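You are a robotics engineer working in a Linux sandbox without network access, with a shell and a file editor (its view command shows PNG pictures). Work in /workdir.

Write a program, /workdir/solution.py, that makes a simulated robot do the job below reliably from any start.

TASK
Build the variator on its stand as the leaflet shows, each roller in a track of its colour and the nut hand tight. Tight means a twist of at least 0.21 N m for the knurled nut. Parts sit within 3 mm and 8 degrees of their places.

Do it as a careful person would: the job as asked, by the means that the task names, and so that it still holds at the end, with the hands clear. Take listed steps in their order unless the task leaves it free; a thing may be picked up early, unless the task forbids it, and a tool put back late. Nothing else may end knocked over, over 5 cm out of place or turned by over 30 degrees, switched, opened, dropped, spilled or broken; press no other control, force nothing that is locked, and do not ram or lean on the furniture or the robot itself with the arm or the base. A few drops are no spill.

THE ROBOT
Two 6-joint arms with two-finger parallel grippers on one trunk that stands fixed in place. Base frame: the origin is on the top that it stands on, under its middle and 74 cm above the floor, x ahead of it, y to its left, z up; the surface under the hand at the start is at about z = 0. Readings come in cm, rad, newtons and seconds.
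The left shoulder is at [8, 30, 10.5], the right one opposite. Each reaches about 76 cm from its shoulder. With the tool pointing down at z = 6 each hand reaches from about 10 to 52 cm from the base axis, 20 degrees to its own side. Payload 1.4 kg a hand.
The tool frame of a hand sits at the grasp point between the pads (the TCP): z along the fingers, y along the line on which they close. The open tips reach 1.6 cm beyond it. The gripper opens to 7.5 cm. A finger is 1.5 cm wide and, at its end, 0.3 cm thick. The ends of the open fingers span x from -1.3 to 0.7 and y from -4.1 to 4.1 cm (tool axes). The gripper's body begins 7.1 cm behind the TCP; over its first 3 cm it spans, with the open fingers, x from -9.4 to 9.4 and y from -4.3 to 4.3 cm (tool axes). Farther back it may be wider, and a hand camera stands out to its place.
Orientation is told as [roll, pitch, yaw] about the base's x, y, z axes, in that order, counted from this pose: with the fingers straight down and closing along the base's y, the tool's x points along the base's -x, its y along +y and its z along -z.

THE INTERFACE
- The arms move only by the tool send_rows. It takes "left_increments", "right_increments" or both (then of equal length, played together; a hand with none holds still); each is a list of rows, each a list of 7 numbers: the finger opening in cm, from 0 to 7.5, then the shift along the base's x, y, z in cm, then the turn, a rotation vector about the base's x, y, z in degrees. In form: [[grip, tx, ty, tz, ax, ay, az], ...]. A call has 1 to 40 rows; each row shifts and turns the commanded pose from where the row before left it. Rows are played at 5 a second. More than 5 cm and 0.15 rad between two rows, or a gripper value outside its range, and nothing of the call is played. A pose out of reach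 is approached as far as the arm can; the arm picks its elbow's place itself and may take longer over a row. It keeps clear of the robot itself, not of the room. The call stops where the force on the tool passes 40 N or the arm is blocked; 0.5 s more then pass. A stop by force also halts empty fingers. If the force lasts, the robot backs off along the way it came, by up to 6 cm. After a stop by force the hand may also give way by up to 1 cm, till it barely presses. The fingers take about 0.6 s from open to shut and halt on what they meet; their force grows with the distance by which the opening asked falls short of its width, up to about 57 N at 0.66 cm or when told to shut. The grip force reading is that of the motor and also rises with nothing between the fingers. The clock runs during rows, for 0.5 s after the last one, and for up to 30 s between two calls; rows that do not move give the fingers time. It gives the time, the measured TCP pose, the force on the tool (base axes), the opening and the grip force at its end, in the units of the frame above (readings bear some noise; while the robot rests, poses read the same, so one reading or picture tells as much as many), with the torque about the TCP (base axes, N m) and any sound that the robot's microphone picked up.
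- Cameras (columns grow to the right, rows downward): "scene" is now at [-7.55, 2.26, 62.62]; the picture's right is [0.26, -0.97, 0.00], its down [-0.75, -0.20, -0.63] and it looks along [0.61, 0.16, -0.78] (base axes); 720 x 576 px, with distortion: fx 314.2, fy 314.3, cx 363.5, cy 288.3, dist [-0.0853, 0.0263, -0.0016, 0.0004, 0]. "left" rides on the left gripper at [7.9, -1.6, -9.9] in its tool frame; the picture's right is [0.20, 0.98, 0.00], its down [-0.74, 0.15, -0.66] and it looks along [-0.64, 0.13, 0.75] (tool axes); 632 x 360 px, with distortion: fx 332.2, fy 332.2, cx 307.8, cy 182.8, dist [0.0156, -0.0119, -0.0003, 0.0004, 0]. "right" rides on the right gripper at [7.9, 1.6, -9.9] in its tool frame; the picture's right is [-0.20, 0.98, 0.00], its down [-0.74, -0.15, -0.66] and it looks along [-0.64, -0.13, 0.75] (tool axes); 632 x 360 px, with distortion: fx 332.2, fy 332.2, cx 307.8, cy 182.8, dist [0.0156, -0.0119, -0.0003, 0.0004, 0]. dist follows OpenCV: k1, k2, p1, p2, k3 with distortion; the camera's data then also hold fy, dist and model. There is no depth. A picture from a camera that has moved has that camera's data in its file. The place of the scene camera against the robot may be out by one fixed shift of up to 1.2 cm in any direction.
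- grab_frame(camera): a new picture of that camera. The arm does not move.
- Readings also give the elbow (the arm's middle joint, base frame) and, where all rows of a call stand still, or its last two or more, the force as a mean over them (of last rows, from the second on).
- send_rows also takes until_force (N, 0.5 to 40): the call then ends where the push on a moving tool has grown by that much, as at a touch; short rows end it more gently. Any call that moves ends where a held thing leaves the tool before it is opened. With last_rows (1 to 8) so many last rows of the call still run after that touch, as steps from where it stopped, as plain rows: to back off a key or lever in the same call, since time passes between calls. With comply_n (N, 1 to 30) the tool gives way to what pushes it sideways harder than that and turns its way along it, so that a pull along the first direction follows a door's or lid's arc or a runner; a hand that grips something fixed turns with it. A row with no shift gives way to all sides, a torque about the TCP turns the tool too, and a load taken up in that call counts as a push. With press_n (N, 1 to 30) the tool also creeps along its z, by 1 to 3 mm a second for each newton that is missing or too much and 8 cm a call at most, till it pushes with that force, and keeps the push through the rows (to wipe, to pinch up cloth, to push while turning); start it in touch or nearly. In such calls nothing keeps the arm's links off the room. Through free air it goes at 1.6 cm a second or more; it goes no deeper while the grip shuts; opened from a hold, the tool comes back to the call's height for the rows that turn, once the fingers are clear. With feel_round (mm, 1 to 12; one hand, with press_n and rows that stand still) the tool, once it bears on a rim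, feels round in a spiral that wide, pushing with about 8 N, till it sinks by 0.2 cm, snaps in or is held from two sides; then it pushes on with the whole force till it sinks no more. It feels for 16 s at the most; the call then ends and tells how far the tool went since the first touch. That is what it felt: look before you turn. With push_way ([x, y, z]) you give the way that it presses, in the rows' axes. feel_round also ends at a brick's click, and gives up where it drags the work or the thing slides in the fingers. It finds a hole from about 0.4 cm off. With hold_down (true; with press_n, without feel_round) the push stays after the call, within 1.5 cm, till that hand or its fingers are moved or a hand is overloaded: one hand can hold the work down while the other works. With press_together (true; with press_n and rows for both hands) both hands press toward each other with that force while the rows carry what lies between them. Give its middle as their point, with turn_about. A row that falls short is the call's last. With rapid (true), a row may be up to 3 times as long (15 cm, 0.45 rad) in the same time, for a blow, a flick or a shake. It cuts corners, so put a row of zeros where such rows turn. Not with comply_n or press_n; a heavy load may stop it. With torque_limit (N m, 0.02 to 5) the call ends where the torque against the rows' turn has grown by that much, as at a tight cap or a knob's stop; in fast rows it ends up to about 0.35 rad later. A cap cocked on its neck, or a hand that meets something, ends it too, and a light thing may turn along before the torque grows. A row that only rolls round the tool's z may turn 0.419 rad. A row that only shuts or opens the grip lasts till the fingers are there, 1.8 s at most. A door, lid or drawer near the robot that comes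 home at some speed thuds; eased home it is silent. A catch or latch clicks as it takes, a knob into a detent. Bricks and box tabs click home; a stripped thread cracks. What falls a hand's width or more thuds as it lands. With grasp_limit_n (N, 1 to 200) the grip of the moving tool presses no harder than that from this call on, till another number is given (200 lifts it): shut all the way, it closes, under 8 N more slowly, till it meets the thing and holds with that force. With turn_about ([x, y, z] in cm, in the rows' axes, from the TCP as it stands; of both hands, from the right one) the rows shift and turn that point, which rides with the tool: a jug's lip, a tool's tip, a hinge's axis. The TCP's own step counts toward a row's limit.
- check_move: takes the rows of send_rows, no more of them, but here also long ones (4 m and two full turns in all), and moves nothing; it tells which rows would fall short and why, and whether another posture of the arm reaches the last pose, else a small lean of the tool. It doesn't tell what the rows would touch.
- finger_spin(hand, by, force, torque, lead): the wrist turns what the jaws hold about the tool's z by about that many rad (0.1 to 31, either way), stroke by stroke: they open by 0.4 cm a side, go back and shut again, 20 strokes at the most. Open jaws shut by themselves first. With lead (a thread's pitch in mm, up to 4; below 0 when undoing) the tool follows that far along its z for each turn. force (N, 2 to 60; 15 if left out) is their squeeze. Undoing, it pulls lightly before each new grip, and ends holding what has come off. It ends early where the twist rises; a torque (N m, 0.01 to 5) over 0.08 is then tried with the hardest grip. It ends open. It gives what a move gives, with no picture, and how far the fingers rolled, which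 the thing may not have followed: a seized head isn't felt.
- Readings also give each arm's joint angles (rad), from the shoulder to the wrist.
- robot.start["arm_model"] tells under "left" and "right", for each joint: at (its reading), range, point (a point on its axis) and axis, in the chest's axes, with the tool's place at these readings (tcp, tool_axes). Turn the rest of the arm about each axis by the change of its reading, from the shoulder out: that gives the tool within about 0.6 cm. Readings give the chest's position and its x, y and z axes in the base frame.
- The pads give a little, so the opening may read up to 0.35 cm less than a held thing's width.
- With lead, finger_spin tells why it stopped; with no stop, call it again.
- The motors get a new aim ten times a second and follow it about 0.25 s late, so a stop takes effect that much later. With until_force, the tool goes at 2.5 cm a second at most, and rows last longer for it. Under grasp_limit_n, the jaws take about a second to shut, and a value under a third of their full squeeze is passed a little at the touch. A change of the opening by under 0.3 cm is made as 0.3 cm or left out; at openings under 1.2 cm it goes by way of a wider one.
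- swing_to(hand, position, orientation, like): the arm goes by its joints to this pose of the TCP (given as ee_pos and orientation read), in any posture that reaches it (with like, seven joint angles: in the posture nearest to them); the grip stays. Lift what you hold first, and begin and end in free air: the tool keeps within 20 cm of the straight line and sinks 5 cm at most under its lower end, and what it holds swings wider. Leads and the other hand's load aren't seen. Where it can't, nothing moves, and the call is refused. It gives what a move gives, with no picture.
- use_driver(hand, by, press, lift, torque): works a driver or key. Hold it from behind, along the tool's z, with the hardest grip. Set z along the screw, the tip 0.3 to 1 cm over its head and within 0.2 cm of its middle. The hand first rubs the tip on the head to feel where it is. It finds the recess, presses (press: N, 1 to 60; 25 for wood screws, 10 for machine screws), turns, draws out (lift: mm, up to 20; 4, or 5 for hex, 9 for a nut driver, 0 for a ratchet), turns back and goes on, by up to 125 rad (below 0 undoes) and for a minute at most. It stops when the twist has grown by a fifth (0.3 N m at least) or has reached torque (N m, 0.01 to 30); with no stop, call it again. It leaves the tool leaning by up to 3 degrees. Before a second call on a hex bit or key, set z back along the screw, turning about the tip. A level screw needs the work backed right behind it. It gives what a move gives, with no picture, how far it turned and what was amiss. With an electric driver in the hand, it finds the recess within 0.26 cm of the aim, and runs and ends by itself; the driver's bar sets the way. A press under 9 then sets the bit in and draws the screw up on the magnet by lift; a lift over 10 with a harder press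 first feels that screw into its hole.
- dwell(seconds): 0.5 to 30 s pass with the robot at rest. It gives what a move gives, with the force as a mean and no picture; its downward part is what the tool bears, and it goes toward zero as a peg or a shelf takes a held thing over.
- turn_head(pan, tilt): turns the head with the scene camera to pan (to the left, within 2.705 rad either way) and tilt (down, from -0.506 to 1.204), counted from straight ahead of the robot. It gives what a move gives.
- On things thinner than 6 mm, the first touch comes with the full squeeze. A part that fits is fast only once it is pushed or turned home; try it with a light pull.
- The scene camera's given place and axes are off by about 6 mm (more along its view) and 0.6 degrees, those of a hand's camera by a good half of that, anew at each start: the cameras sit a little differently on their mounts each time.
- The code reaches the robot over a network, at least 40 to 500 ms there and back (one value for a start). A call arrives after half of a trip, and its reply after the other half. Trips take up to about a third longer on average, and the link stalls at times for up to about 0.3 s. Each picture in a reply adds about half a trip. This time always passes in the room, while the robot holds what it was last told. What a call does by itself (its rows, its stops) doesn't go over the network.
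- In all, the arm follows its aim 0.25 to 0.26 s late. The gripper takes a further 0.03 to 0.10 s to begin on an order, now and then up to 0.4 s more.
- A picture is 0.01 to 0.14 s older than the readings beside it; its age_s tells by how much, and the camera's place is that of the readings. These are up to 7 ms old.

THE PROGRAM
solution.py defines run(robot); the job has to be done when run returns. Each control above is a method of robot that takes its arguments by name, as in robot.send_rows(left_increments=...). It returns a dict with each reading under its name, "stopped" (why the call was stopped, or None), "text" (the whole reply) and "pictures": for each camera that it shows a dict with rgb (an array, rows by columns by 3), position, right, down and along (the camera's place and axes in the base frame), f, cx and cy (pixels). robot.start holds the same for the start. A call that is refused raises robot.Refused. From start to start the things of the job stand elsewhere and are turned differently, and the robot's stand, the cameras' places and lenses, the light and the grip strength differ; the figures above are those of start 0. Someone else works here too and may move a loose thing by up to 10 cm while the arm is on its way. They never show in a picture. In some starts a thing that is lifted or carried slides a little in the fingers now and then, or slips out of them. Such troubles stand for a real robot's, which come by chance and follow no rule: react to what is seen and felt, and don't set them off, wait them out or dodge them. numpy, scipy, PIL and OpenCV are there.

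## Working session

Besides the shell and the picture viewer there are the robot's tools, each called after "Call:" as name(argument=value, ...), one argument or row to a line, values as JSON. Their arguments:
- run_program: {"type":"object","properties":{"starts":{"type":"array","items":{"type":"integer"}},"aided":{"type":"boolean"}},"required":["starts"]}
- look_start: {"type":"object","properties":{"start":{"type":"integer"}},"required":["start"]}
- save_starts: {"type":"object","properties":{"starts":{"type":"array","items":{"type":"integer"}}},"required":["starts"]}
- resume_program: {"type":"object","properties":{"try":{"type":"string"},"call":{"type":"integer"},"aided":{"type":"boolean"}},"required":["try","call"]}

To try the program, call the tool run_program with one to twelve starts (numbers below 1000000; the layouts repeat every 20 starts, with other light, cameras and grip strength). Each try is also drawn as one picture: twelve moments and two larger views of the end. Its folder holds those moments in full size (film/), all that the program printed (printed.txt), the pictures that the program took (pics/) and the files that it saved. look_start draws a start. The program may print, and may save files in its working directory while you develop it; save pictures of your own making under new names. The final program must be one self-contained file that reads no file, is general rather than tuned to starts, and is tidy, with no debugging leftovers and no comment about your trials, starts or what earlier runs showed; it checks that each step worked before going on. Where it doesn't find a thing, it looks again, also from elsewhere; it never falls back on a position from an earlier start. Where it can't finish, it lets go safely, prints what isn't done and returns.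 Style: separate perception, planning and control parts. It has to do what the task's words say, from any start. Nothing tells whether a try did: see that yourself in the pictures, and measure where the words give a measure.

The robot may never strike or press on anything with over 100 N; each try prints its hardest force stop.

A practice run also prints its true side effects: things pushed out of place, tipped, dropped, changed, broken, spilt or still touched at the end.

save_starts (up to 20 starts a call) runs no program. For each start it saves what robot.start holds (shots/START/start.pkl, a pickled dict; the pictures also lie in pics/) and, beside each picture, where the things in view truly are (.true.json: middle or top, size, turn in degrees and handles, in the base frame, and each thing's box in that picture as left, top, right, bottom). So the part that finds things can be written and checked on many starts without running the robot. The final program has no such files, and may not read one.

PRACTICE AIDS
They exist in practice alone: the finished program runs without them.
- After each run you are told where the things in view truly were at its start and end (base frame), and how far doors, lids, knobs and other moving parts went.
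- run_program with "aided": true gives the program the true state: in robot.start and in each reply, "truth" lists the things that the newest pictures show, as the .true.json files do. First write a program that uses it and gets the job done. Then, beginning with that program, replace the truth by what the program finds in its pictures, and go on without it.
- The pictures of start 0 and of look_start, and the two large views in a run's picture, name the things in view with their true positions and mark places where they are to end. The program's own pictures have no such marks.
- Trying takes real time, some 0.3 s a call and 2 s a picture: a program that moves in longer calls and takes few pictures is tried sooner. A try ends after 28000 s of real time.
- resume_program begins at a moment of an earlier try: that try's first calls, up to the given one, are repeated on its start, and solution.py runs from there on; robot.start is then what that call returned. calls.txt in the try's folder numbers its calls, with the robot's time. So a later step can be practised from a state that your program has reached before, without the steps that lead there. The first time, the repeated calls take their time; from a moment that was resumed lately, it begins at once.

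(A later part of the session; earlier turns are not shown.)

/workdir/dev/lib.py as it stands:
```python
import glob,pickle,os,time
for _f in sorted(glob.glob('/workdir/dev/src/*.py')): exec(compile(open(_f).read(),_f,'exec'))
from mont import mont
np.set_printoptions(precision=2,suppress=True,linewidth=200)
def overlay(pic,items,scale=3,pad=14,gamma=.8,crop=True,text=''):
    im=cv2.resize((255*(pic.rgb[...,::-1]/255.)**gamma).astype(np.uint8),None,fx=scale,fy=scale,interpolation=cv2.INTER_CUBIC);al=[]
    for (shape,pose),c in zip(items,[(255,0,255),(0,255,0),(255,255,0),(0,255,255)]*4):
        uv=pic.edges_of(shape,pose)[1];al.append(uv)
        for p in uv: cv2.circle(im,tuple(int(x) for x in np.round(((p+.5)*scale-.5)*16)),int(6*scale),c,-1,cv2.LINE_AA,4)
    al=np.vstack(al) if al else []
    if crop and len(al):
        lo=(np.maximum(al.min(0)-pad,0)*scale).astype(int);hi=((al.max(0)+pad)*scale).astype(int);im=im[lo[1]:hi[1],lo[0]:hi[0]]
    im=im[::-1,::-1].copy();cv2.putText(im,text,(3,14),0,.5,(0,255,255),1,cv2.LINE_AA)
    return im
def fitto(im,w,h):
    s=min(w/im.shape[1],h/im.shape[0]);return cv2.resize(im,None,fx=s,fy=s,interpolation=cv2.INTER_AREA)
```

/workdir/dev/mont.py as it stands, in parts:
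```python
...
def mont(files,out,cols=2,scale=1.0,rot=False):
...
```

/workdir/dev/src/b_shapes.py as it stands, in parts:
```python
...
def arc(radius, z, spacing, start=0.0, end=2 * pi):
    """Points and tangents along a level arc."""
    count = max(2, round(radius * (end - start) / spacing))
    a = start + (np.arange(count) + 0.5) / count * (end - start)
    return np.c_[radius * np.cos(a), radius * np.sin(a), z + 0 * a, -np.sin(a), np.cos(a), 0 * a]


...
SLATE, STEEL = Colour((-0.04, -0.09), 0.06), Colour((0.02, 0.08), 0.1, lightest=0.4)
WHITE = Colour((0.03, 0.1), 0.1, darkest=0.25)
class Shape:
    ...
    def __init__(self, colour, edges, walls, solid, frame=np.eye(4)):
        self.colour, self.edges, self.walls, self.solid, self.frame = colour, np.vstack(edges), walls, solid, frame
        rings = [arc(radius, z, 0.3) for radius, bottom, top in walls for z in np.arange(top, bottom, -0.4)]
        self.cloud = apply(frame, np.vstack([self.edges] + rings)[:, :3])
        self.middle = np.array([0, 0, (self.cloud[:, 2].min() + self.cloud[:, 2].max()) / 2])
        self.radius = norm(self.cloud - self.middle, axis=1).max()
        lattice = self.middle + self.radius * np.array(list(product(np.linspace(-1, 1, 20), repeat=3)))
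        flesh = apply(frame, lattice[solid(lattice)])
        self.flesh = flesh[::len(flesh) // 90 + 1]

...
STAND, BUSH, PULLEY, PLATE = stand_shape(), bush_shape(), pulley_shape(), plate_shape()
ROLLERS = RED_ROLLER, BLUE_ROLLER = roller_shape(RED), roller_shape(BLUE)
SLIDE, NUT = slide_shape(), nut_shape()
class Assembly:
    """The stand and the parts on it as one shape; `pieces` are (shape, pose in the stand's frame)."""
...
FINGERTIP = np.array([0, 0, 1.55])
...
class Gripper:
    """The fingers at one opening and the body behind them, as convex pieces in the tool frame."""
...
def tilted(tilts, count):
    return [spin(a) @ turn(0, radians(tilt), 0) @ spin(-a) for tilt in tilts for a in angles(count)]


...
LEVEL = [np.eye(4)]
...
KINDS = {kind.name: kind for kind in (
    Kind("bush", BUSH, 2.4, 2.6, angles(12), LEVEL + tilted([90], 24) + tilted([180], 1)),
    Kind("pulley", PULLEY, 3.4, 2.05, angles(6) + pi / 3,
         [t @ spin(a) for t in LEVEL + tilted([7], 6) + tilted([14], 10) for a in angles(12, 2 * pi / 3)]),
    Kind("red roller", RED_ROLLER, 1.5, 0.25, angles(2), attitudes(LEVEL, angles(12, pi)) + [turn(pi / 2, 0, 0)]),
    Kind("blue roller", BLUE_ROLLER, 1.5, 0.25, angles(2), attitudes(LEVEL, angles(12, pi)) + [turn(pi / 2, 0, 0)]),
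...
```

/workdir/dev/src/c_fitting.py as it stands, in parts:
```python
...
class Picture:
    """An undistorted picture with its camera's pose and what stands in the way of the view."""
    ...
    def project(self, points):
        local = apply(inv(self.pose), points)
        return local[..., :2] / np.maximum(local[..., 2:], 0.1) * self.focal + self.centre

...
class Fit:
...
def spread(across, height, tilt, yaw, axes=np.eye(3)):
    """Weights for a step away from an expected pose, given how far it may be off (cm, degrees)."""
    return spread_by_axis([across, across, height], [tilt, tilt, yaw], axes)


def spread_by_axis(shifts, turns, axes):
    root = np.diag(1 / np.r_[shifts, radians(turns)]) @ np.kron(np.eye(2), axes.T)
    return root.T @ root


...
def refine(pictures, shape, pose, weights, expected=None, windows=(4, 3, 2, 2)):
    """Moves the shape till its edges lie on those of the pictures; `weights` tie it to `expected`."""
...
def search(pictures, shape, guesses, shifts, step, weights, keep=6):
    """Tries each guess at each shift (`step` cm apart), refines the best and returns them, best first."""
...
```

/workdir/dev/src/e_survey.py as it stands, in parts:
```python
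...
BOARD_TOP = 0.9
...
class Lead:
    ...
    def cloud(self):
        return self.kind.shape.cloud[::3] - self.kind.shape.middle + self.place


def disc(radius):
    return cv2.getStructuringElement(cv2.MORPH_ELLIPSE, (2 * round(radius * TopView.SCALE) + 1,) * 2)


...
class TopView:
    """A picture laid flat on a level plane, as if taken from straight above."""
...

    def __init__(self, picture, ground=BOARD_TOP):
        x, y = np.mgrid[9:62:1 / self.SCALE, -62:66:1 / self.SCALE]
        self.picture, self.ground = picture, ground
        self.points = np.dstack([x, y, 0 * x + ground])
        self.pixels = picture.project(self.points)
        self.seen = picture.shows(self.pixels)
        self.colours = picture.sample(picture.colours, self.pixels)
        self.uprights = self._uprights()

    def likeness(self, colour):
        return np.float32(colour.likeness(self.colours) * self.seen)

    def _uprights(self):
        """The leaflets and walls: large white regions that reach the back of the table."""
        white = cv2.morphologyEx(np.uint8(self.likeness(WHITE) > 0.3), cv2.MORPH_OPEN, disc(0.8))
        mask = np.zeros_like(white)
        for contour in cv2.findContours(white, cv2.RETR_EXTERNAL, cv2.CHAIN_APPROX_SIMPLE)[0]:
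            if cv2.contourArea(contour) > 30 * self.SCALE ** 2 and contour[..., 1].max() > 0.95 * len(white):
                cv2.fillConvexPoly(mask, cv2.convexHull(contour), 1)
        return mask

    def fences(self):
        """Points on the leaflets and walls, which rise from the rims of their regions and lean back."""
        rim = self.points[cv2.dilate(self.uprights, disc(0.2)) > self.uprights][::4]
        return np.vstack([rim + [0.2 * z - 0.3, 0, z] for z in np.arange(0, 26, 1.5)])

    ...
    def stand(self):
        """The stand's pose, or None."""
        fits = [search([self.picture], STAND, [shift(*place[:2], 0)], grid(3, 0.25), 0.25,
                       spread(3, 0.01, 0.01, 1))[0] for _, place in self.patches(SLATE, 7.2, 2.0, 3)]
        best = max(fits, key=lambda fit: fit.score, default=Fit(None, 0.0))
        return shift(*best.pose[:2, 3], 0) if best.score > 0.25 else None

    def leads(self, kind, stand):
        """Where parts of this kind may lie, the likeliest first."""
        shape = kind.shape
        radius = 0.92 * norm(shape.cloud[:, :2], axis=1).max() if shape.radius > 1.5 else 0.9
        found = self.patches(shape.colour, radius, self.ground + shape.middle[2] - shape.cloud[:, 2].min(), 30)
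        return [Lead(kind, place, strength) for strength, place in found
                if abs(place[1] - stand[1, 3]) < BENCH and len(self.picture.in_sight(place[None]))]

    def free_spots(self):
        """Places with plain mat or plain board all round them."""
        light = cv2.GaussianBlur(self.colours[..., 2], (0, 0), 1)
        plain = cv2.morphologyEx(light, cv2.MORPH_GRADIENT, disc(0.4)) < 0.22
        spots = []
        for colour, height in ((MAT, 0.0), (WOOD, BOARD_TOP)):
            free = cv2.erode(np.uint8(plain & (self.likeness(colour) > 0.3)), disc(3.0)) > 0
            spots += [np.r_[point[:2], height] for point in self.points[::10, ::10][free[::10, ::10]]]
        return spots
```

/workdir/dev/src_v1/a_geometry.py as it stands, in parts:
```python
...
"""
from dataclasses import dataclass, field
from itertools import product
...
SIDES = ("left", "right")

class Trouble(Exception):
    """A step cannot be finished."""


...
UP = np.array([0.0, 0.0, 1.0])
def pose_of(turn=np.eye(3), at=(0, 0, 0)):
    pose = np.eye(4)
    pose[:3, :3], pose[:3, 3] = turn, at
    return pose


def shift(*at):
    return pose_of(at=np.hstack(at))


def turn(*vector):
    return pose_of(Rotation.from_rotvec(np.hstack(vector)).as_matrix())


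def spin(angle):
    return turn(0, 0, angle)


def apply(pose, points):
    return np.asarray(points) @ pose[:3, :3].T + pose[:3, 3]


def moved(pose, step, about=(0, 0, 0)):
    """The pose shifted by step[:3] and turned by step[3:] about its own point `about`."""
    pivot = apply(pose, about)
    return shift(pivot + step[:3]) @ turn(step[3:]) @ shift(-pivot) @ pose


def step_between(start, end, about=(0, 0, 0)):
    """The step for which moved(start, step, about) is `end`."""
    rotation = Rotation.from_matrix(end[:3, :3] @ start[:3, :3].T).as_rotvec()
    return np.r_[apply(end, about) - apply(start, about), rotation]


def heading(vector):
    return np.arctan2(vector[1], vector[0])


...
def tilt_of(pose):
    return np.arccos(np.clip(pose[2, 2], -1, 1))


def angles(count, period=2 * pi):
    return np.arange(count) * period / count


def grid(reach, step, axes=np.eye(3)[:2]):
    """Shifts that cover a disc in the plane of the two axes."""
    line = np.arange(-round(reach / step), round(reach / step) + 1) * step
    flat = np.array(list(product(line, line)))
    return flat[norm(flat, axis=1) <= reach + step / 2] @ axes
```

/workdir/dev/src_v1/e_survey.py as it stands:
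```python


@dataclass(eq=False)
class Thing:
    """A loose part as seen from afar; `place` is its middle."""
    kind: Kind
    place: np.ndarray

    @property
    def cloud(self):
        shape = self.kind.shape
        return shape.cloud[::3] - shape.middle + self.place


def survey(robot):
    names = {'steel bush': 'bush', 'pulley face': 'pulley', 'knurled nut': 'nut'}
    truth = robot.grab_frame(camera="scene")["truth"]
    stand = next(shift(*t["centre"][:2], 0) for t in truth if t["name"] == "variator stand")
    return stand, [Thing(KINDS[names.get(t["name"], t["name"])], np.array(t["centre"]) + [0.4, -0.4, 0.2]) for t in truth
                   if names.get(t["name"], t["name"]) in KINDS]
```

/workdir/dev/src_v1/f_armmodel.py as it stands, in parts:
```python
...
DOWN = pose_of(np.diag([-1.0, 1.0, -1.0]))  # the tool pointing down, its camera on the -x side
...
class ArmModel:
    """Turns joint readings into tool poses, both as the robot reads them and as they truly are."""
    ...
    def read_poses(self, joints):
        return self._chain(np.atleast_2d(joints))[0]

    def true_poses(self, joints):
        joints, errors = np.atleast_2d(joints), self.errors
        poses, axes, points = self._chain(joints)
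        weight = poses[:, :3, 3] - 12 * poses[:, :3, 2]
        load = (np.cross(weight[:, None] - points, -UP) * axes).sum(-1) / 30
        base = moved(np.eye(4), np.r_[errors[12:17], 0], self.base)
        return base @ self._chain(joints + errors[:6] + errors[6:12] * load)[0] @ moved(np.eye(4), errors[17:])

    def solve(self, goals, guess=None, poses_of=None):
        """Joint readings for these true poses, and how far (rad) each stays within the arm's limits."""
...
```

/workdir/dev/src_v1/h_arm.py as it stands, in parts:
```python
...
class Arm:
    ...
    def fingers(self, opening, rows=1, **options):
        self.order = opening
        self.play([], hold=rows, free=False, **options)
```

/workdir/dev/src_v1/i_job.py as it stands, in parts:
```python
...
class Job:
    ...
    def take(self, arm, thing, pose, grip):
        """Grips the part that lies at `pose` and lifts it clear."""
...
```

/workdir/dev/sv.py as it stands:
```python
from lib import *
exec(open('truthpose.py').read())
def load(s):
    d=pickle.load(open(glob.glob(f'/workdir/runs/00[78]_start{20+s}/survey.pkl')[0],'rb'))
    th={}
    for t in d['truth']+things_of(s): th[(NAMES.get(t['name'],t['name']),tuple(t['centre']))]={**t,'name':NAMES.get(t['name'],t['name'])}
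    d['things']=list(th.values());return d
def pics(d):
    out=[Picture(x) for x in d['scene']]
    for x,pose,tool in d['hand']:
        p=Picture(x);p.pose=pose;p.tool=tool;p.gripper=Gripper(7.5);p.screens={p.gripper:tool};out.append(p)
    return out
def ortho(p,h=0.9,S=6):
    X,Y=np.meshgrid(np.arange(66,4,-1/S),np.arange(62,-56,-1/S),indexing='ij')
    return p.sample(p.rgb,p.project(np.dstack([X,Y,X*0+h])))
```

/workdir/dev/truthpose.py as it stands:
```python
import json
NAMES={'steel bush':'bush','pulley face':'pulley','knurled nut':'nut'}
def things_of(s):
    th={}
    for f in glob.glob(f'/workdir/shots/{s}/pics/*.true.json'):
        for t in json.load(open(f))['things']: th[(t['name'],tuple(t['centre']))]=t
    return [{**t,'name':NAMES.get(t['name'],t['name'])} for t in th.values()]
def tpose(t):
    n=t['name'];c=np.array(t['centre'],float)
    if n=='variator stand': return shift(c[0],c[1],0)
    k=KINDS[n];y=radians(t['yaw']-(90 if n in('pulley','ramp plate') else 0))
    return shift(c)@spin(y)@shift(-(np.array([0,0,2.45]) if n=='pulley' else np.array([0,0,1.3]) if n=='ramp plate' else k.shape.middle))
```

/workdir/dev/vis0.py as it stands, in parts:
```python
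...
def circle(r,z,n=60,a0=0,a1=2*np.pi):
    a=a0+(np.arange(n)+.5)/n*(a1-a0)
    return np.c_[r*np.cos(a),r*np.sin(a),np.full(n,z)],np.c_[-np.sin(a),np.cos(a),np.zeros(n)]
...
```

```bash
cd /workdir/dev; cp -r src src_v2; python - <<'E'
p='src/a_geometry.py';s=open(p).read()
s=s.replace('''class Trouble(Exception):
    """A step cannot be finished."""
''','''class Setback(Exception):
    """Something did not work; it may on another attempt."""


class Trouble(Exception):
    """A step cannot be finished."""
''').replace("from dataclasses import dataclass, field","from dataclasses import dataclass")
s=s.replace('''def heading(vector):''','''def unit(vector):
    return vector / norm(vector)


def heading(vector):''')
s=s.replace('''def angles(count''','''def levelled(pose, about):
    """The pose turned about its point `about` till the axis that is nearest to plumb is so."""
    axis = pose[:3, np.abs(pose[2, :3]).argmax()]
    return moved(pose, np.r_[0, 0, 0, np.cross(axis * np.sign(axis[2]), UP) / np.sinc(np.arccos(min(abs(axis[2]), 1)) / pi)], about)


def angles(count''')
open(p,'w').write(s)
E
cat > src/d_sighting.py <<'E'


# ======================================================================================
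# Perception: what the hand cameras show
# ======================================================================================

def sight_fingers(pictures, mount):
    """The camera's true pose in the tool frame, from the outlines of the fingers."""
    for picture in pictures:
        picture.pose = mount
    shifts = np.vstack([grid(1.0, 0.1, mount[:3, :2].T) + depth * mount[:3, 2] for depth in np.arange(-1.5, 1.6, 0.3)])
    fit = search(pictures, pictures[-1].gripper, [np.eye(4)], shifts, 0.1, spread(0.4, 0.4, 0.2, 0.2))[0]
    return inv(fit.pose) @ mount


def sight_stand(picture, expected, reach):
    """The bare stand in one picture, whose own pose may be off by up to `reach`."""
    guesses = [expected @ t for t in LEVEL + tilted([4], 6)]
    shifts = np.vstack([grid(reach, reach / 8) + height * UP for height in np.linspace(-reach, reach, 5) * 0.7])
    return search([picture], STAND, guesses, shifts, reach / 8, spread(3, 3, 6, 1), keep=4)[0]


def sight_again(picture, shape, expected, weights, reach=0.5, yaws=(0,)):
    """A thing that should be within `reach` of where it was seen before."""
    step = max(0.1, reach / 30)
    found = search([picture], shape, [expected @ spin(a) for a in yaws], grid(reach, step), step, weights, keep=2)[0]
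    return max(found, refine([picture], shape, expected, weights), key=lambda fit: fit.score)


def sight_assembly(picture, assembly, stand, reach, yaws=(0,)):
    """The assembly, which stands level on the mat near `stand`."""
    level = shift(*stand[:2, 3], 0) @ spin(heading(stand[:3, 0]))
    return sight_again(picture, assembly, level, spread(0.4, 0.2, 0.4, 3), reach, yaws)


def upright(kind, pose):
    """Of the poses that look the same, the one with z most nearly up."""
    if kind.shape in ROLLERS:
        return pose @ turn(0, np.arctan2(pose[2, 0], pose[2, 2]), 0)
    if kind.shape is BUSH and pose[2, 2] < 0:
        return pose @ shift(BUSH.middle) @ turn(pi, 0, 0) @ shift(-BUSH.middle)
    return pose


def sight_loose(picture, kind, place, reach, ray=None):
    """Fits, the best first, of a part that lies anyhow with its middle near `place`, or near `ray` through there."""
    shape = kind.shape
    guesses = [shift(place) @ attitude @ shift(-shape.middle) for attitude in kind.attitudes]
    step = 0.3 if shape.radius > 3 else 0.15
    shifts = grid(reach, step)
    if ray is not None:
        shifts = np.vstack([shifts + depth * ray for depth in np.arange(-2.4, 2.5, 0.4)])
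    return search([picture], shape, guesses, shifts, step, spread(1.5, 0.8, 6, 15), keep=10)


def sight_twice(first, second, kind, fits):
    """The part of which `first` gave these fits: where the two lines of sight meet, lying as suits both pictures."""
    shape, pictures = kind.shape, (first, second)
    place = apply(fits[0].pose, shape.middle)
    others = sight_loose(second, kind, place, 0.6, unit(place - first.pose[:3, 3]))
    places = [place, apply(others[0].pose, shape.middle)]
    pairs = [[sight_again(picture, shape, shift(at) @ pose_of(fit.pose[:3, :3]) @ shift(-shape.middle),
                          spread(0.4, 0.4, 3, 4), 0.4) for picture, at in zip(pictures, places)]
             for fit in fits[:3] + others[:3]]
    pair = max(pairs, key=lambda pair: pair[0].score + pair[1].score)
    places = [apply(fit.pose, shape.middle) for fit in pair]
    rays = [unit(at - picture.pose[:3, 3]) for picture, at in zip(pictures, places)]
    trusts = [np.eye(3) - 0.93 * np.outer(ray, ray) for ray in rays]
    place = np.linalg.solve(sum(trusts), sum(trust @ at for trust, at in zip(trusts, places)))
    half = step_between(pair[0].pose, pair[1].pose, shape.middle)[3:] / 2
    pose = upright(kind, moved(pair[0].pose, np.r_[place - places[0], half], shape.middle))
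    flat = levelled(pose, shape.middle)
    if norm(step_between(pose, flat)[3:]) * shape.radius < 0.13:
        pose = flat
    apart = abs(unit(np.cross(*rays)) @ (places[1] - places[0]))
    return Fit(pose, np.sqrt(pair[0].score * pair[1].score) * (apart < 0.9))


def sight_held(picture, shape, grip):
    """The pose in the tool frame of the part between the fingers; it may have slid or swung."""
    tool = picture.tool
    expected, axes = tool @ grip, tool[:3, :3]
    weights = spread_by_axis([0.2, 0.03, 0.15], [0.7, 5, 1], axes)
    stayed = refine([picture], shape, expected, weights)
    pads = apply(inv(grip), FINGERTIP - [0, 0, 0.4])
    swings = [0] if shape in ROLLERS else radians(range(-32, 33, 8))
    guesses = [moved(expected, np.r_[0, 0, 0, swing * axes[:, 1]], pads) for swing in swings]
    slid = search([picture], shape, guesses, grid(1.0, 0.1, axes.T[[0, 2]]), 0.1, weights, keep=4)[0]
    fit = slid if slid.score > 1.2 * stayed.score + 0.02 else stayed
    note('    held fits', stayed.score, slid.score, step_between(grip, inv(tool) @ stayed.pose, shape.middle) * DEG, step_between(grip, inv(tool) @ slid.pose, shape.middle) * DEG)  # DEBUG
    return Fit(inv(tool) @ fit.pose, fit.score)


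def centred(held, planned, middle):
    """Where a part that lay at `held` in the tool frame ends up once the fingers have shut on it."""
    step = step_between(planned, held, middle)
    return moved(planned, step * [1, 0, 1, 0, 1, 0], middle)
E
python - <<'E'
p='/workdir/dev/src/e_survey.py';s=open(p).read()
s=s.replace('''    def __init__(self, picture, ground=BOARD_TOP):''','''    def __init__(self, picture, ground=BOARD_TOP, uprights=None):''')
s=s.replace("self.uprights = self._uprights()","self.uprights = self._uprights() if uprights is None else uprights")
s=s.replace("self.ground + shape.middle[2] - shape.cloud[:, 2].min(), 30)","self.ground + shape.half_height, 30)")
s=s.replace('''    def free_spots(self):
        """Places with plain mat or plain board all round them."""''','''    def free_spots(self, radius):
        """Places with plain mat or plain board for `radius` all round them."""''').replace("disc(3.0)) > 0","disc(radius)) > 0")
s=s.replace("        return np.vstack([rim + [0.2 * z - 0.3, 0, z] for z in np.arange(0, 26, 1.5)])","        return np.vstack([rim + [0.2 * z - 0.3, 0, z] for z in np.arange(0, 26, 2.0)])").replace("> self.uprights][::4]","> self.uprights][::6]")
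open(p,'w').write(s)
p='/workdir/dev/src/b_shapes.py';s=open(p).read()
s=s.replace('''        self.radius = norm(''','''        self.half_height = np.ptp(self.cloud[:, 2]) / 2
        self.radius = norm(''')
open(p,'w').write(s)
E
cat > src/g_planning.py <<'E'


# ======================================================================================
# Planning: viewpoints and routes
# ======================================================================================

SHUT, OPEN = 0.0, 7.5
CRUISE = 10.4  # the hand and what it carries pass over the shaft at this height
ROOM = 0.04  # the joints keep this far from their limits
BOW = np.array([0, -1, 0.7, 0, 0, 0])  # the joints' way up and toward the robot
POSTS = np.vstack([arc(radius, z, 1.5)[:, :3] + [x, y, 0]  # the head's post and the arms' feet
                   for x, y, radius, top in ((-2.5, 0, 3, 40), (6, 30, 6, 14), (6, -30, 6, 14))
                   for z in range(0, top, 2)])


def clearance(pose, gripper, points):
    near = apply(inv(pose), points)
    return gripper.clearance(near[norm(near + 7 * UP, axis=1) < 17])


@dataclass
class Surroundings:
    """Points on what the hand must keep clear of: known exactly, or only roughly from afar."""
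    exact: np.ndarray
    rough: np.ndarray

    def gap(self, pose, gripper):
        return min(clearance(pose, gripper, self.exact), clearance(pose, gripper, self.rough))

    def crowding(self, pose, gripper):
        """What it costs that things are near the hand at this pose; infinite if it does not fit there."""
        gap = clearance(shift(0, 0, 0.25) @ pose, gripper, self.exact)
        if gap < 0.05:
            return np.inf
        return 2 * max(0.0, 0.8 - gap) + 0.6 * max(0.0, 2 - clearance(pose, gripper, self.rough)) ** 2


def lowest(poses, opening, load=None):
    """The height of the lowest point of the hand and its load at each pose."""
    points = Gripper(opening).corners
    if load:
        points = np.vstack([points, apply(load.pose, np.vstack([load.kind.shape.cloud, np.zeros(3)]))])
    poses = np.reshape(poses, (-1, 4, 4))
    return (poses[:, 2, :3] @ points.T).min(1) + poses[:, 2, 3]


def viewpoint(model, target, sight, around, height=CRUISE - 0.6, roll=0.0, lean=0.1, sway=0.0):
    """A tool pose that has `target` at `sight` in the tool frame, or farther off so as to stay above `height`."""
    way = spin(heading(target - model.base))
    poses = np.array([shift(target) @ way @ turn(sway, 0, 0) @ turn(0, -lean - more, 0) @ spin(roll) @ DOWN
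                      @ shift(-np.array(sight) - back * UP)
                      for more in radians([*range(0, 46, 5), -7, -14, -21]) for back in range(8)])
    gripper = Gripper(OPEN)
    for pose in poses[(model.solve(poses)[1] > ROOM) & (lowest(poses, OPEN) > height)]:
        if around.gap(pose, gripper) > 1.2:
            return pose
    return None


def climb(model, joints, opening, load):
    """Joint rows that lift the hand and its load to the cruising height, leaning outward where the wrist needs it."""
    pose = model.true_poses(joints)[0]
    outward = unit(np.cross(pose[:3, 3] - model.base, UP))
    rows, lean, rise = [joints], 0.0, 0.0
    while (missing := CRUISE - lowest(model.true_poses(rows[-1]), opening, load)[0]) > 0.2 and rise < 25:
        rise += min(missing, 1.6)
        leans = lean + radians(np.arange(0, 12, 1.5))
        found, room = model.solve([moved(pose, np.r_[0, 0, rise, a * outward], FINGERTIP) for a in leans], rows[-1])
        best = np.minimum(room, ROOM).argmax()
        rows.append(found[best])
        lean = leans[best]
    return rows


def sweep(model, start, end, bow=0.0):
    """Joint rows from `start` to `end`, eased at both ends and short enough to be played."""
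    count = 3 if bow else 1
    while True:
        ease = np.linspace(0, 1, count + 1)[:, None]
        ease = ease - 0.08 * np.sin(2 * pi * ease)
        rows = start + (end - start) * ease + bow * BOW * np.sin(pi * ease)
        poses = model.read_poses(rows)
        steps = np.array([step_between(a, b) for a, b in zip(poses, poses[1:])])
        excess = max(norm(steps[:, :3], axis=1).max() / 3.5, norm(steps[:, 3:], axis=1).max() / 0.125)
        if excess <= 1:
            return list(rows[1:])
        count = max(count + 1, int(count * excess))


def route(model, start, end, opening, load, around):
    """Joint rows from `start` straight up, over everything, and straight down to `end`."""
    up, down = (climb(model, joints, opening, load) for joints in (start, end))
    gripper, overs = Gripper(opening), []
    for bow in (0, 0.03, 0.06, 0.1, 0.16, 0.24, 0.35):
        over = sweep(model, up[-1], down[-1], bow)
        poses = model.true_poses(np.array([up[-1]] + over))
        gaps = [around.gap(pose, gripper) for pose in poses]
        short = max(CRUISE - 0.35 - lowest(poses, opening, load).min(), min(2, gaps[0], gaps[-1]) - 0.4 - min(gaps))
        overs.append((short, over))
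        if short <= 0:
            break

    def rows_through(stops):
        return [row for a, b in zip(stops, stops[1:]) for row in sweep(model, a, b)]
    return rows_through(up) + min(overs, key=lambda over: over[0])[1] + rows_through(down[::-1])


# ======================================================================================
# Planning: grips, and where to take the part with them
# ======================================================================================

LEANS = radians([-10, 0, 8, 15, 22, 29, 36])
WIDE_LEANS = radians(np.linspace(-33, 37, 29))  # as far as the gripper can lean over the table
TIPS_BACK = radians(25)  # a part that is let go with less tilt than this settles upright


@dataclass
class Load:
    """A part between the fingers, with its pose in the tool frame."""
    kind: Kind
    pose: np.ndarray


@dataclass
class Transfer:
    """One hand takes a part with the tool at `grip` (in the part's frame) and brings it to `goal`."""
    side: str
    grip: np.ndarray
    width: float
    goal: np.ndarray
    cost: float
    seat: int = None  # which of the seats the goal is; None for a spot on the table


def holding(tip, way, lean):
    """The tool pose with its fingertips at `tip`, heading `way` and leaning about the closing line."""
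    return shift(tip) @ spin(way) @ turn(0, -lean, 0) @ DOWN @ shift(-FINGERTIP)


def upright_grips(kind):
    """Tool poses on the upright part, in its frame, and what each costs."""
    ways = list(product(kind.headings, [0.0] if kind.shape is NUT else LEANS))
    poses = [holding((kind.floor + 0.57 * abs(np.sin(lean))) * UP, way, lean) for way, lean in ways]
    return np.array(poses), np.array([((lean - 0.25) / 0.45) ** 2 for _, lean in ways])


def righting_grips(kind, pose):
    """Tool poses in the frame of a part that has fallen over, each with the width that the fingers meet."""
    x, y, z = pose[:3, :3].T
    if kind.shape is SLIDE:
        lines = [(heading(line), width) for line, width in ((x, 1.2), (y, kind.width)) if abs(line[2]) < 0.45]
    elif kind.shape in ROLLERS:
        lines = [(a, 2.0) for a in angles(6, pi)]
    else:
        lines = [(heading(z) + pi / 2, kind.width)]
    pinch, ground = apply(pose, kind.shape.middle + 0.2 * UP), apply(pose, kind.shape.cloud)[:, 2].min()
    grips = []
    for (line, width), side, lean in product(lines, (-1, 1), WIDE_LEANS[::4]):
        tool = holding(pinch, line + side * pi / 2, lean)
        depth = min((lowest(tool, width)[0] - ground - 0.15) / np.cos(lean), 0.45)
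        grips.append((inv(pose) @ tool @ shift(0, 0, depth), width))
    return grips


def strain(model, poses, rise):
    """What it costs to take each pose and to go `rise` straight up from it; infinite if out of reach."""
    shape = np.shape(poses)[:-2]
    joints, room = model.solve(poses)
    room = np.minimum(room, model.solve(shift(0, 0, rise) @ np.reshape(poses, (-1, 4, 4)))[1])
    cost = 0.06 / np.maximum(room, ROOM) + 0.25 * joints[:, 5] ** 2 + 2 * (joints[:, 4] - pi / 2) ** 2
    return np.where(room > ROOM, cost, np.inf).reshape(shape)


def taking_cost(model, kind, pose, grips):
    """What it costs to take the part at `pose` with each grip; infinite if the hand would meet the table."""
    tools = pose @ grips
    ground = apply(pose, kind.shape.cloud)[:, 2].min()
    clear = (-tools[:, 2, 2] > np.cos(radians(41))) & (lowest(tools, kind.width) > ground + 0.05)
    return np.where(clear, strain(model, tools, 1.8), np.inf)


def cheapest(costs, extra):
    """The index and cost of the cheapest entry once the slow `extra(*index)`, never below 0, is added."""
    best, least = None, np.inf
    for flat in np.argsort(costs, axis=None):
        index = np.unravel_index(flat, costs.shape)
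        if costs[index] >= least:
            break
        if (cost := costs[index] + extra(*index)) < least:
            best, least = index, cost
    return best, least


def resting(shape, pose, spot):
    """The part, turned as in `pose`, with its middle over the spot and touching it."""
    return shift(spot - [*apply(pose, shape.middle)[:2], apply(pose, shape.cloud)[:, 2].min()]) @ pose


def setting_down(kind, grip):
    """The part's attitude, as upright as this grip allows over the table, and the tilt that is left."""
    poses = [holding(np.zeros(3), 0, lean) @ inv(grip) for lean in WIDE_LEANS]
    tilts = np.array([tilt_of(upright(kind, pose)) for pose in poses])
    best = ((tilts / 0.2) ** 2 + (WIDE_LEANS / 0.8) ** 2).argmin()
    return poses[best], tilts[best]


def spread_out(spots, stand, count=10):
    """A few of the spots, those near the stand first, and none near another."""
    chosen = []
    for spot in sorted(spots, key=lambda spot: norm(spot - stand[:3, 3])):
        if len(chosen) < count and all(norm(spot - other) > 7 for other in chosen):
            chosen.append(spot)
    return chosen


def plan_setting_down(models, kind, grips, spots, around, onward=lambda pose: 0.0):
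    """The best transfer to a spot, of `grips` (side, grip, width, cost); `onward` is the cost from there on."""
    plans = []
    for side, grip, width, cost in grips:
        attitude, tilt = setting_down(kind, grip)
        cost += (tilt / 0.3) ** 2 if tilt < TIPS_BACK else 8 + 3 * tilt
        goals = np.array([resting(kind.shape, spin(a) @ attitude, spot) for spot in spots for a in angles(12)])
        costs = cost + strain(models[side], goals @ grip, 1.8)
        plans += [Transfer(side, grip, width, goal, cost) for goal, cost in zip(goals, costs) if cost < np.inf]

    def extra(i):
        plan = plans[i]
        cost = around.crowding(plan.goal @ plan.grip, Gripper(plan.width + 0.5))
        rest = upright(kind, plan.goal)
        if cost < np.inf and tilt_of(rest) < TIPS_BACK:
            cost += onward(levelled(rest, kind.shape.middle))
        return cost
    index, _ = cheapest(np.array([plan.cost for plan in plans]), extra)
    return index and plans[index[0]]


class Planner:
    """Finds how to bring a part to one of its `seats`, which it enters from `rise` above."""

    def __init__(self, models, kind, seats, rise, around):
        self.models, self.kind, self.seats, self.around = models, kind, np.array(seats), around
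        self.endings = {side: self._endings(model, rise) for side, model in models.items()}

    def _endings(self, model, rise):
        """The grips that this arm can bring to a seat, each with the best seat and its cost."""
        grips, costs = upright_grips(self.kind)
        table = costs[:, None] + strain(model, self.seats[None] @ grips[:, None], rise)
        gripper = Gripper(self.kind.width + 0.3)
        best = [cheapest(row, lambda seat: self.around.crowding(self.seats[seat] @ grip, gripper))
                for grip, row in zip(grips, table)]
        return [(grip, index[0], cost) for grip, (index, cost) in zip(grips, best) if index]

    def direct(self, pose):
        """The best transfer from `pose` straight to a seat, or None."""
        plans, gripper = [], Gripper(self.kind.width + 1.0)
        for side, endings in self.endings.items():
            if endings:
                grips, seats, costs = map(np.array, zip(*endings))
                index, cost = cheapest(costs + taking_cost(self.models[side], self.kind, pose, grips),
                                       lambda i: self.around.crowding(pose @ grips[i], gripper))
                if index:
                    plans.append(Transfer(side, grips[index], self.kind.width, self.seats[seats[index]], cost,
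                                          seats[index]))
        return min(plans, key=lambda plan: plan.cost, default=None)

    def staged(self, pose, spots):
        """The best transfer from `pose` to a spot where the part stands upright and can be seated from, or None."""
        kind = self.kind
        if tilt_of(pose) < TIPS_BACK:
            grips = [(grip, kind.width) for grip in upright_grips(kind)[0]]
        else:
            grips = righting_grips(kind, pose)
        takes = []
        for side, model in self.models.items():
            costs = taking_cost(model, kind, pose, np.reshape([grip for grip, _ in grips], (-1, 4, 4)))
            takes += [(side, grip, width, cost + self.around.crowding(pose @ grip, Gripper(width + 1.0)))
                      for (grip, width), cost in zip(grips, costs) if cost < np.inf]
        takes.sort(key=lambda take: take[3] + 10 * setting_down(kind, take[1])[1])
        known = {}

        def onward(rest):
            key = (*np.round(rest[:2, 3] / 3), round(heading(rest[:3, 0]) / 0.25) * (len(kind.headings) < 3))
            if key not in known:
                plan = self.direct(rest)
                known[key] = 0.4 * plan.cost if plan else 20.0
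            return known[key]
        return plan_setting_down(self.models, kind, takes[:8], spots, self.around, onward)
E
cat > t6.py <<'E'
from sv import *
import sys
note=lambda *a,**k:None
for s in eval(sys.argv[1]) if len(sys.argv)>1 else range(20):
    d=load(s);T=d['things'];S=tpose([t for t in T if t['name']=='variator stand'][0]);v=TopView(Picture(d['scene'][0]));off=v.stand()[:3,3]-S[:3,3]
    st=pickle.load(open(f'../shots/{s}/start.pkl','rb'));M={k:ArmModel(st,k) for k in SIDES};t0=time.time();out=[]
    spots=spread_out([x-off for x in v.free_spots(3.0)],S);rough=np.vstack([POSTS,v.fences()-off])
    P=shift(0,0,3)@spin(heading(S[:3,3]-M['right'].base));pcs=[(STAND,np.eye(4)),(BUSH,P),(PULLEY,P),(PLATE,P@shift(0,0,2.6))]
    for n,seats,rise,k in(('bush',[P@spin(a) for a in angles(12)],6.6,1),('pulley',[P@spin(a) for a in angles(6)],6.6,2),('ramp plate',[P@shift(0,0,2.6)@spin(a) for a in angles(3)],2.6,3),*[('slide piece',[P@spin(a)@shift(4.15,0,3.6)],1.7,4) for a in angles(3)],('nut',[shift(0,0,8.2)@spin(a) for a in angles(12)],1.4,4)):
        A=Surroundings(apply(S,Assembly(pcs[:k]).cloud),rough);pl=Planner(M,KINDS[n],[S@x for x in seats],rise,A);o=n[:3]+':'
        for t in T:
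            if t['name']!=n: continue
            p=tpose(t)
            if t['tilt']>30: p=moved(p,np.r_[0,0,0,radians(t['tilt'])*p[:3,0 if s==15 else 1]],KINDS[n].shape.middle)
            r=pl.direct(p)
            if r: o+=f'{r.side[0]}{r.cost:.0f}';continue
            r=pl.staged(p,spots)
            if r is None: o+='[NONE]';continue
            rest=upright(pl.kind,r.goal);r2=pl.direct(levelled(rest,pl.kind.shape.middle))
            o+=f'[{r.side[0]}{r.cost:.0f} t{np.degrees(tilt_of(rest)):.0f} '+(f'{r2.side[0]}{r2.cost:.0f}]' if r2 else 'NO]')
        out.append(o)
    print(s,len(spots),*out,round(time.time()-t0),flush=True)
E
(python t6.py "range(10)" > /tmp/a1 2>&1 & python t6.py "range(10,20)" > /tmp/a2 2>&1; wait); cat /tmp/a1 /tmp/a2 | tail -40
```

```text
0 10 bus:l1 pul:l1 ram:l1 sli:r1r2l2 sli:l2l1r2 sli:l2r3l1 nut:l3 3
1 10 bus:r1 pul:r1 ram:l1 sli:r1r1[r0 t1 l2] sli:r3r2r1 sli:r3r2r1 nut:r1 7
2 10 bus:l1 pul:l1 ram:l1 sli:r1l2l2 sli:r2r2l1 sli:r2l1r3 nut:r2 2
3 10 bus:l1 pul:l1 ram:l1 sli:l2r2r1 sli:r2l1r3 sli:l1r3l2 nut:l2 2
4 10 bus:l1 pul:l1 ram:l1 sli:r2r3r5 sli:r2r9r3 sli:r2r9r3 nut:l2 2
5 10 bus:l1 pul:r1 ram:l1 sli:r1r1l3 sli:r3l2r2 sli:l1l2l1 nut:l1 2
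6 10 bus:l1 pul:l1 ram:l1 sli:r1[r15 t1 l2][r13 t80 NO] sli:r3r20[r13 t80 NO] sli:r3r20[r13 t80 NO] nut:r2 7
7 10 bus:l1 pul:l1 ram:l1 sli:r1l2[r0 t0 l2] sli:r3r2r2 sli:r3l1r2 nut:r3 5
8 10 bus:r1 pul:r1 ram:l1 sli:r1[r0 t1 l2]r5 sli:r2r2r3 sli:r2r2r3 nut:[r0 t1 r1] 7
9 10 bus:l1 pul:l1 ram:l1 sli:[r0 t1 l2]l2r2 sli:r2r2l1 sli:r2r2r3 nut:[r0 t0 l1] 7
10 10 bus:l1 pul:l1 ram:l1 sli:r3r1[r0 t0 l2] sli:r2r3r2 sli:r2l2r2 nut:[r0 t1 l1] 7
11 10 bus:r1 pul:r1 ram:r1 sli:r2r2r1 sli:r2r2r2 sli:r2r2r2 nut:r1 2
12 10 bus:l1 pul:l1 ram:l1 sli:[r10 t30 r1]l2l3 sli:[r10 t30 l1]r2l2 sli:[r10 t30 r3]l1r2 nut:r2 5
13 10 bus:r1 pul:l1 ram:l1 sli:l2r2r1 sli:l1l1r2 sli:r2r2r2 nut:r1 3
14 10 bus:r1 pul:l1 ram:l1 sli:r2r1[r0 t1 l2] sli:r2l1r2 sli:r2r3r2 nut:r1 5
15 10 bus:l1 pul:l1 ram:l1 sli:[r2 t20 r2]l2r2 sli:[l2 t20 l1]r2r2 sli:[l2 t20 l1]l1l1 nut:r2 11
16 10 bus:r1 pul:l1 ram:r1 sli:r1r3[r0 t1 l2] sli:r2r4r2 sli:r2l4r2 nut:r1 8
17 10 bus:l1 pul:l1 ram:l1 sli:r1r6r8 sli:r3r3r3 sli:r3r3r3 nut:r4 3
18 10 bus:l1 pul:l1 ram:l1 sli:[r0 t0 l2]r1r1 sli:r2l1r3 sli:r2r3r3 nut:[r1 t1 l1] 7
19 10 bus:l1 pul:l1 ram:l1 sli:r1r2r3 sli:r2r2r3 sli:r2r2r3 nut:r1 3
```

```bash
cd /workdir/dev; cat > t7.py <<'E'
from sv import *
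ims=[]
for s in (4,6,12,17):
    d=load(s);p=Picture(d['scene'][0]);v=TopView(p);im=p.rgb[...,::-1].copy()
    F=v.fences()
    for q,u in zip(F,p.project(F)):
        if q[2]<1.5: cv2.circle(im,tuple(u.astype(int).tolist()),1,(0,255,255),-1)
    for t in d['things']:
        if t['name']=='slide piece': cv2.circle(im,tuple(p.project(np.array(t['centre'])).astype(int).tolist()),8,(255,0,255),1)
    ims.append(im[:430]);f=F[F[:,2]<1.5];print(s,f[:,0].min(),f[f[:,1]<-30][:,1].max() if (f[:,1]<-30).any() else '')
mont(ims,'../tmp/m.png',2)
E
python t7.py
```

```text
4 8.7 -35.2
6 8.7 -34.0
12 8.7 -34.4
17 8.7 -33.2
```

View /workdir/tmp/m.png

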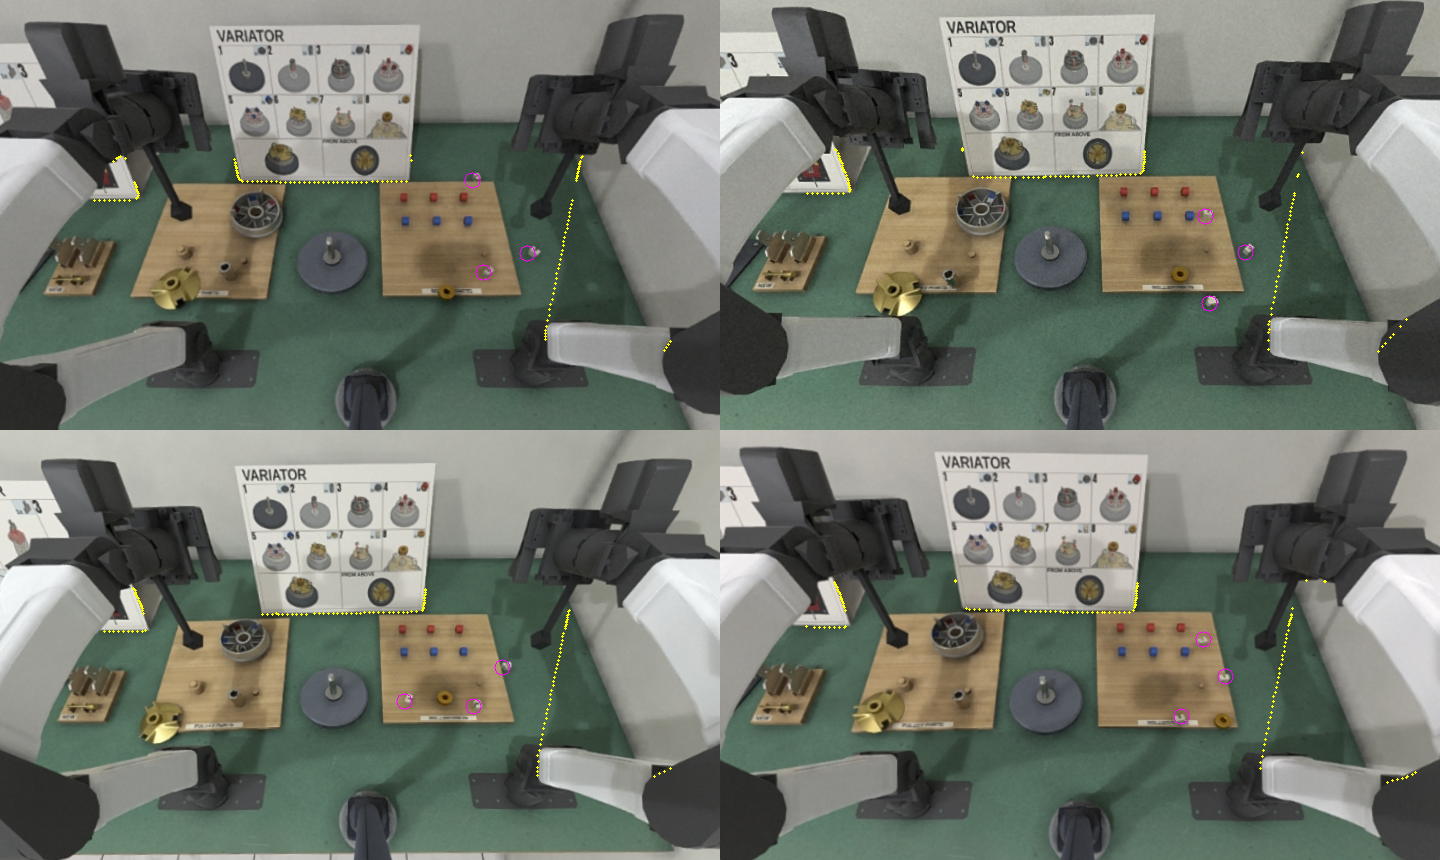

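```bash
cd /workdir/dev; python - <<'E'
p='src/e_survey.py';s=open(p).read()
a=s.index("        white = cv2.morphologyEx");b=s.index("    def fences")
s=s[:a]+'''        x, y = self.points[..., 0], self.points[..., 1]
        pale = (self.likeness(WHITE) > 0.3) | (self.likeness(STEEL) > 0.3) & (y < -45)
        pale = cv2.morphologyEx(np.uint8(pale & (x > 22)), cv2.MORPH_OPEN, disc(0.8))
        count, labels, stats, _ = cv2.connectedComponentsWithStats(pale)
        reach = stats[:, cv2.CC_STAT_TOP] + stats[:, cv2.CC_STAT_HEIGHT]
        chosen = (stats[:, cv2.CC_STAT_AREA] > 30 * self.SCALE ** 2) & (reach > 0.9 * len(pale)) & (np.arange(count) > 0)
        return np.maximum.accumulate(np.uint8(chosen[labels]))

'''+s[b:]
s=s.replace('"""The leaflets and walls: large white regions that reach the back of the table."""','"""The leaflets and walls: large pale regions that reach the back of the table, and all behind them."""')
open(p,'w').write(s)
p='src/g_planning.py';s=open(p).read()
s=s.replace("TIPS_BACK = radians(25)  # a part that is let go with less tilt than this settles upright","TIPS_BACK = radians(29)  # a part that is let go with less tilt than this settles upright")
open(p,'w').write(s)
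E
python t7.py; (python t6.py "4,6" > /tmp/a1 2>&1 & python t6.py "12,17" > /tmp/a2 2>&1; wait); cat /tmp/a1 /tmp/a2
```

```text
4 21.7 -46.6
6 21.7 -50.4
12 21.7 -48.2
17 21.7 -48.2
4 10 bus:l1 pul:l1 ram:l1 sli:r2r1r5 sli:r2r3r3 sli:r2r3r3 nut:l2 2
6 10 bus:l1 pul:l1 ram:l1 sli:r1[r0 t1 l2][r13 t80 NO] sli:r3r2[r13 t80 NO] sli:r3r2[r13 t80 NO] nut:r2 8
12 10 bus:l1 pul:l1 ram:l1 sli:[r10 t30 r1]l2r2 sli:[r10 t30 l1]r2l2 sli:[r10 t30 r3]l1r2 nut:r2 4
17 10 bus:l1 pul:l1 ram:l1 sli:r1r1r8 sli:r3r2r3 sli:r3r2r3 nut:r3 2
```

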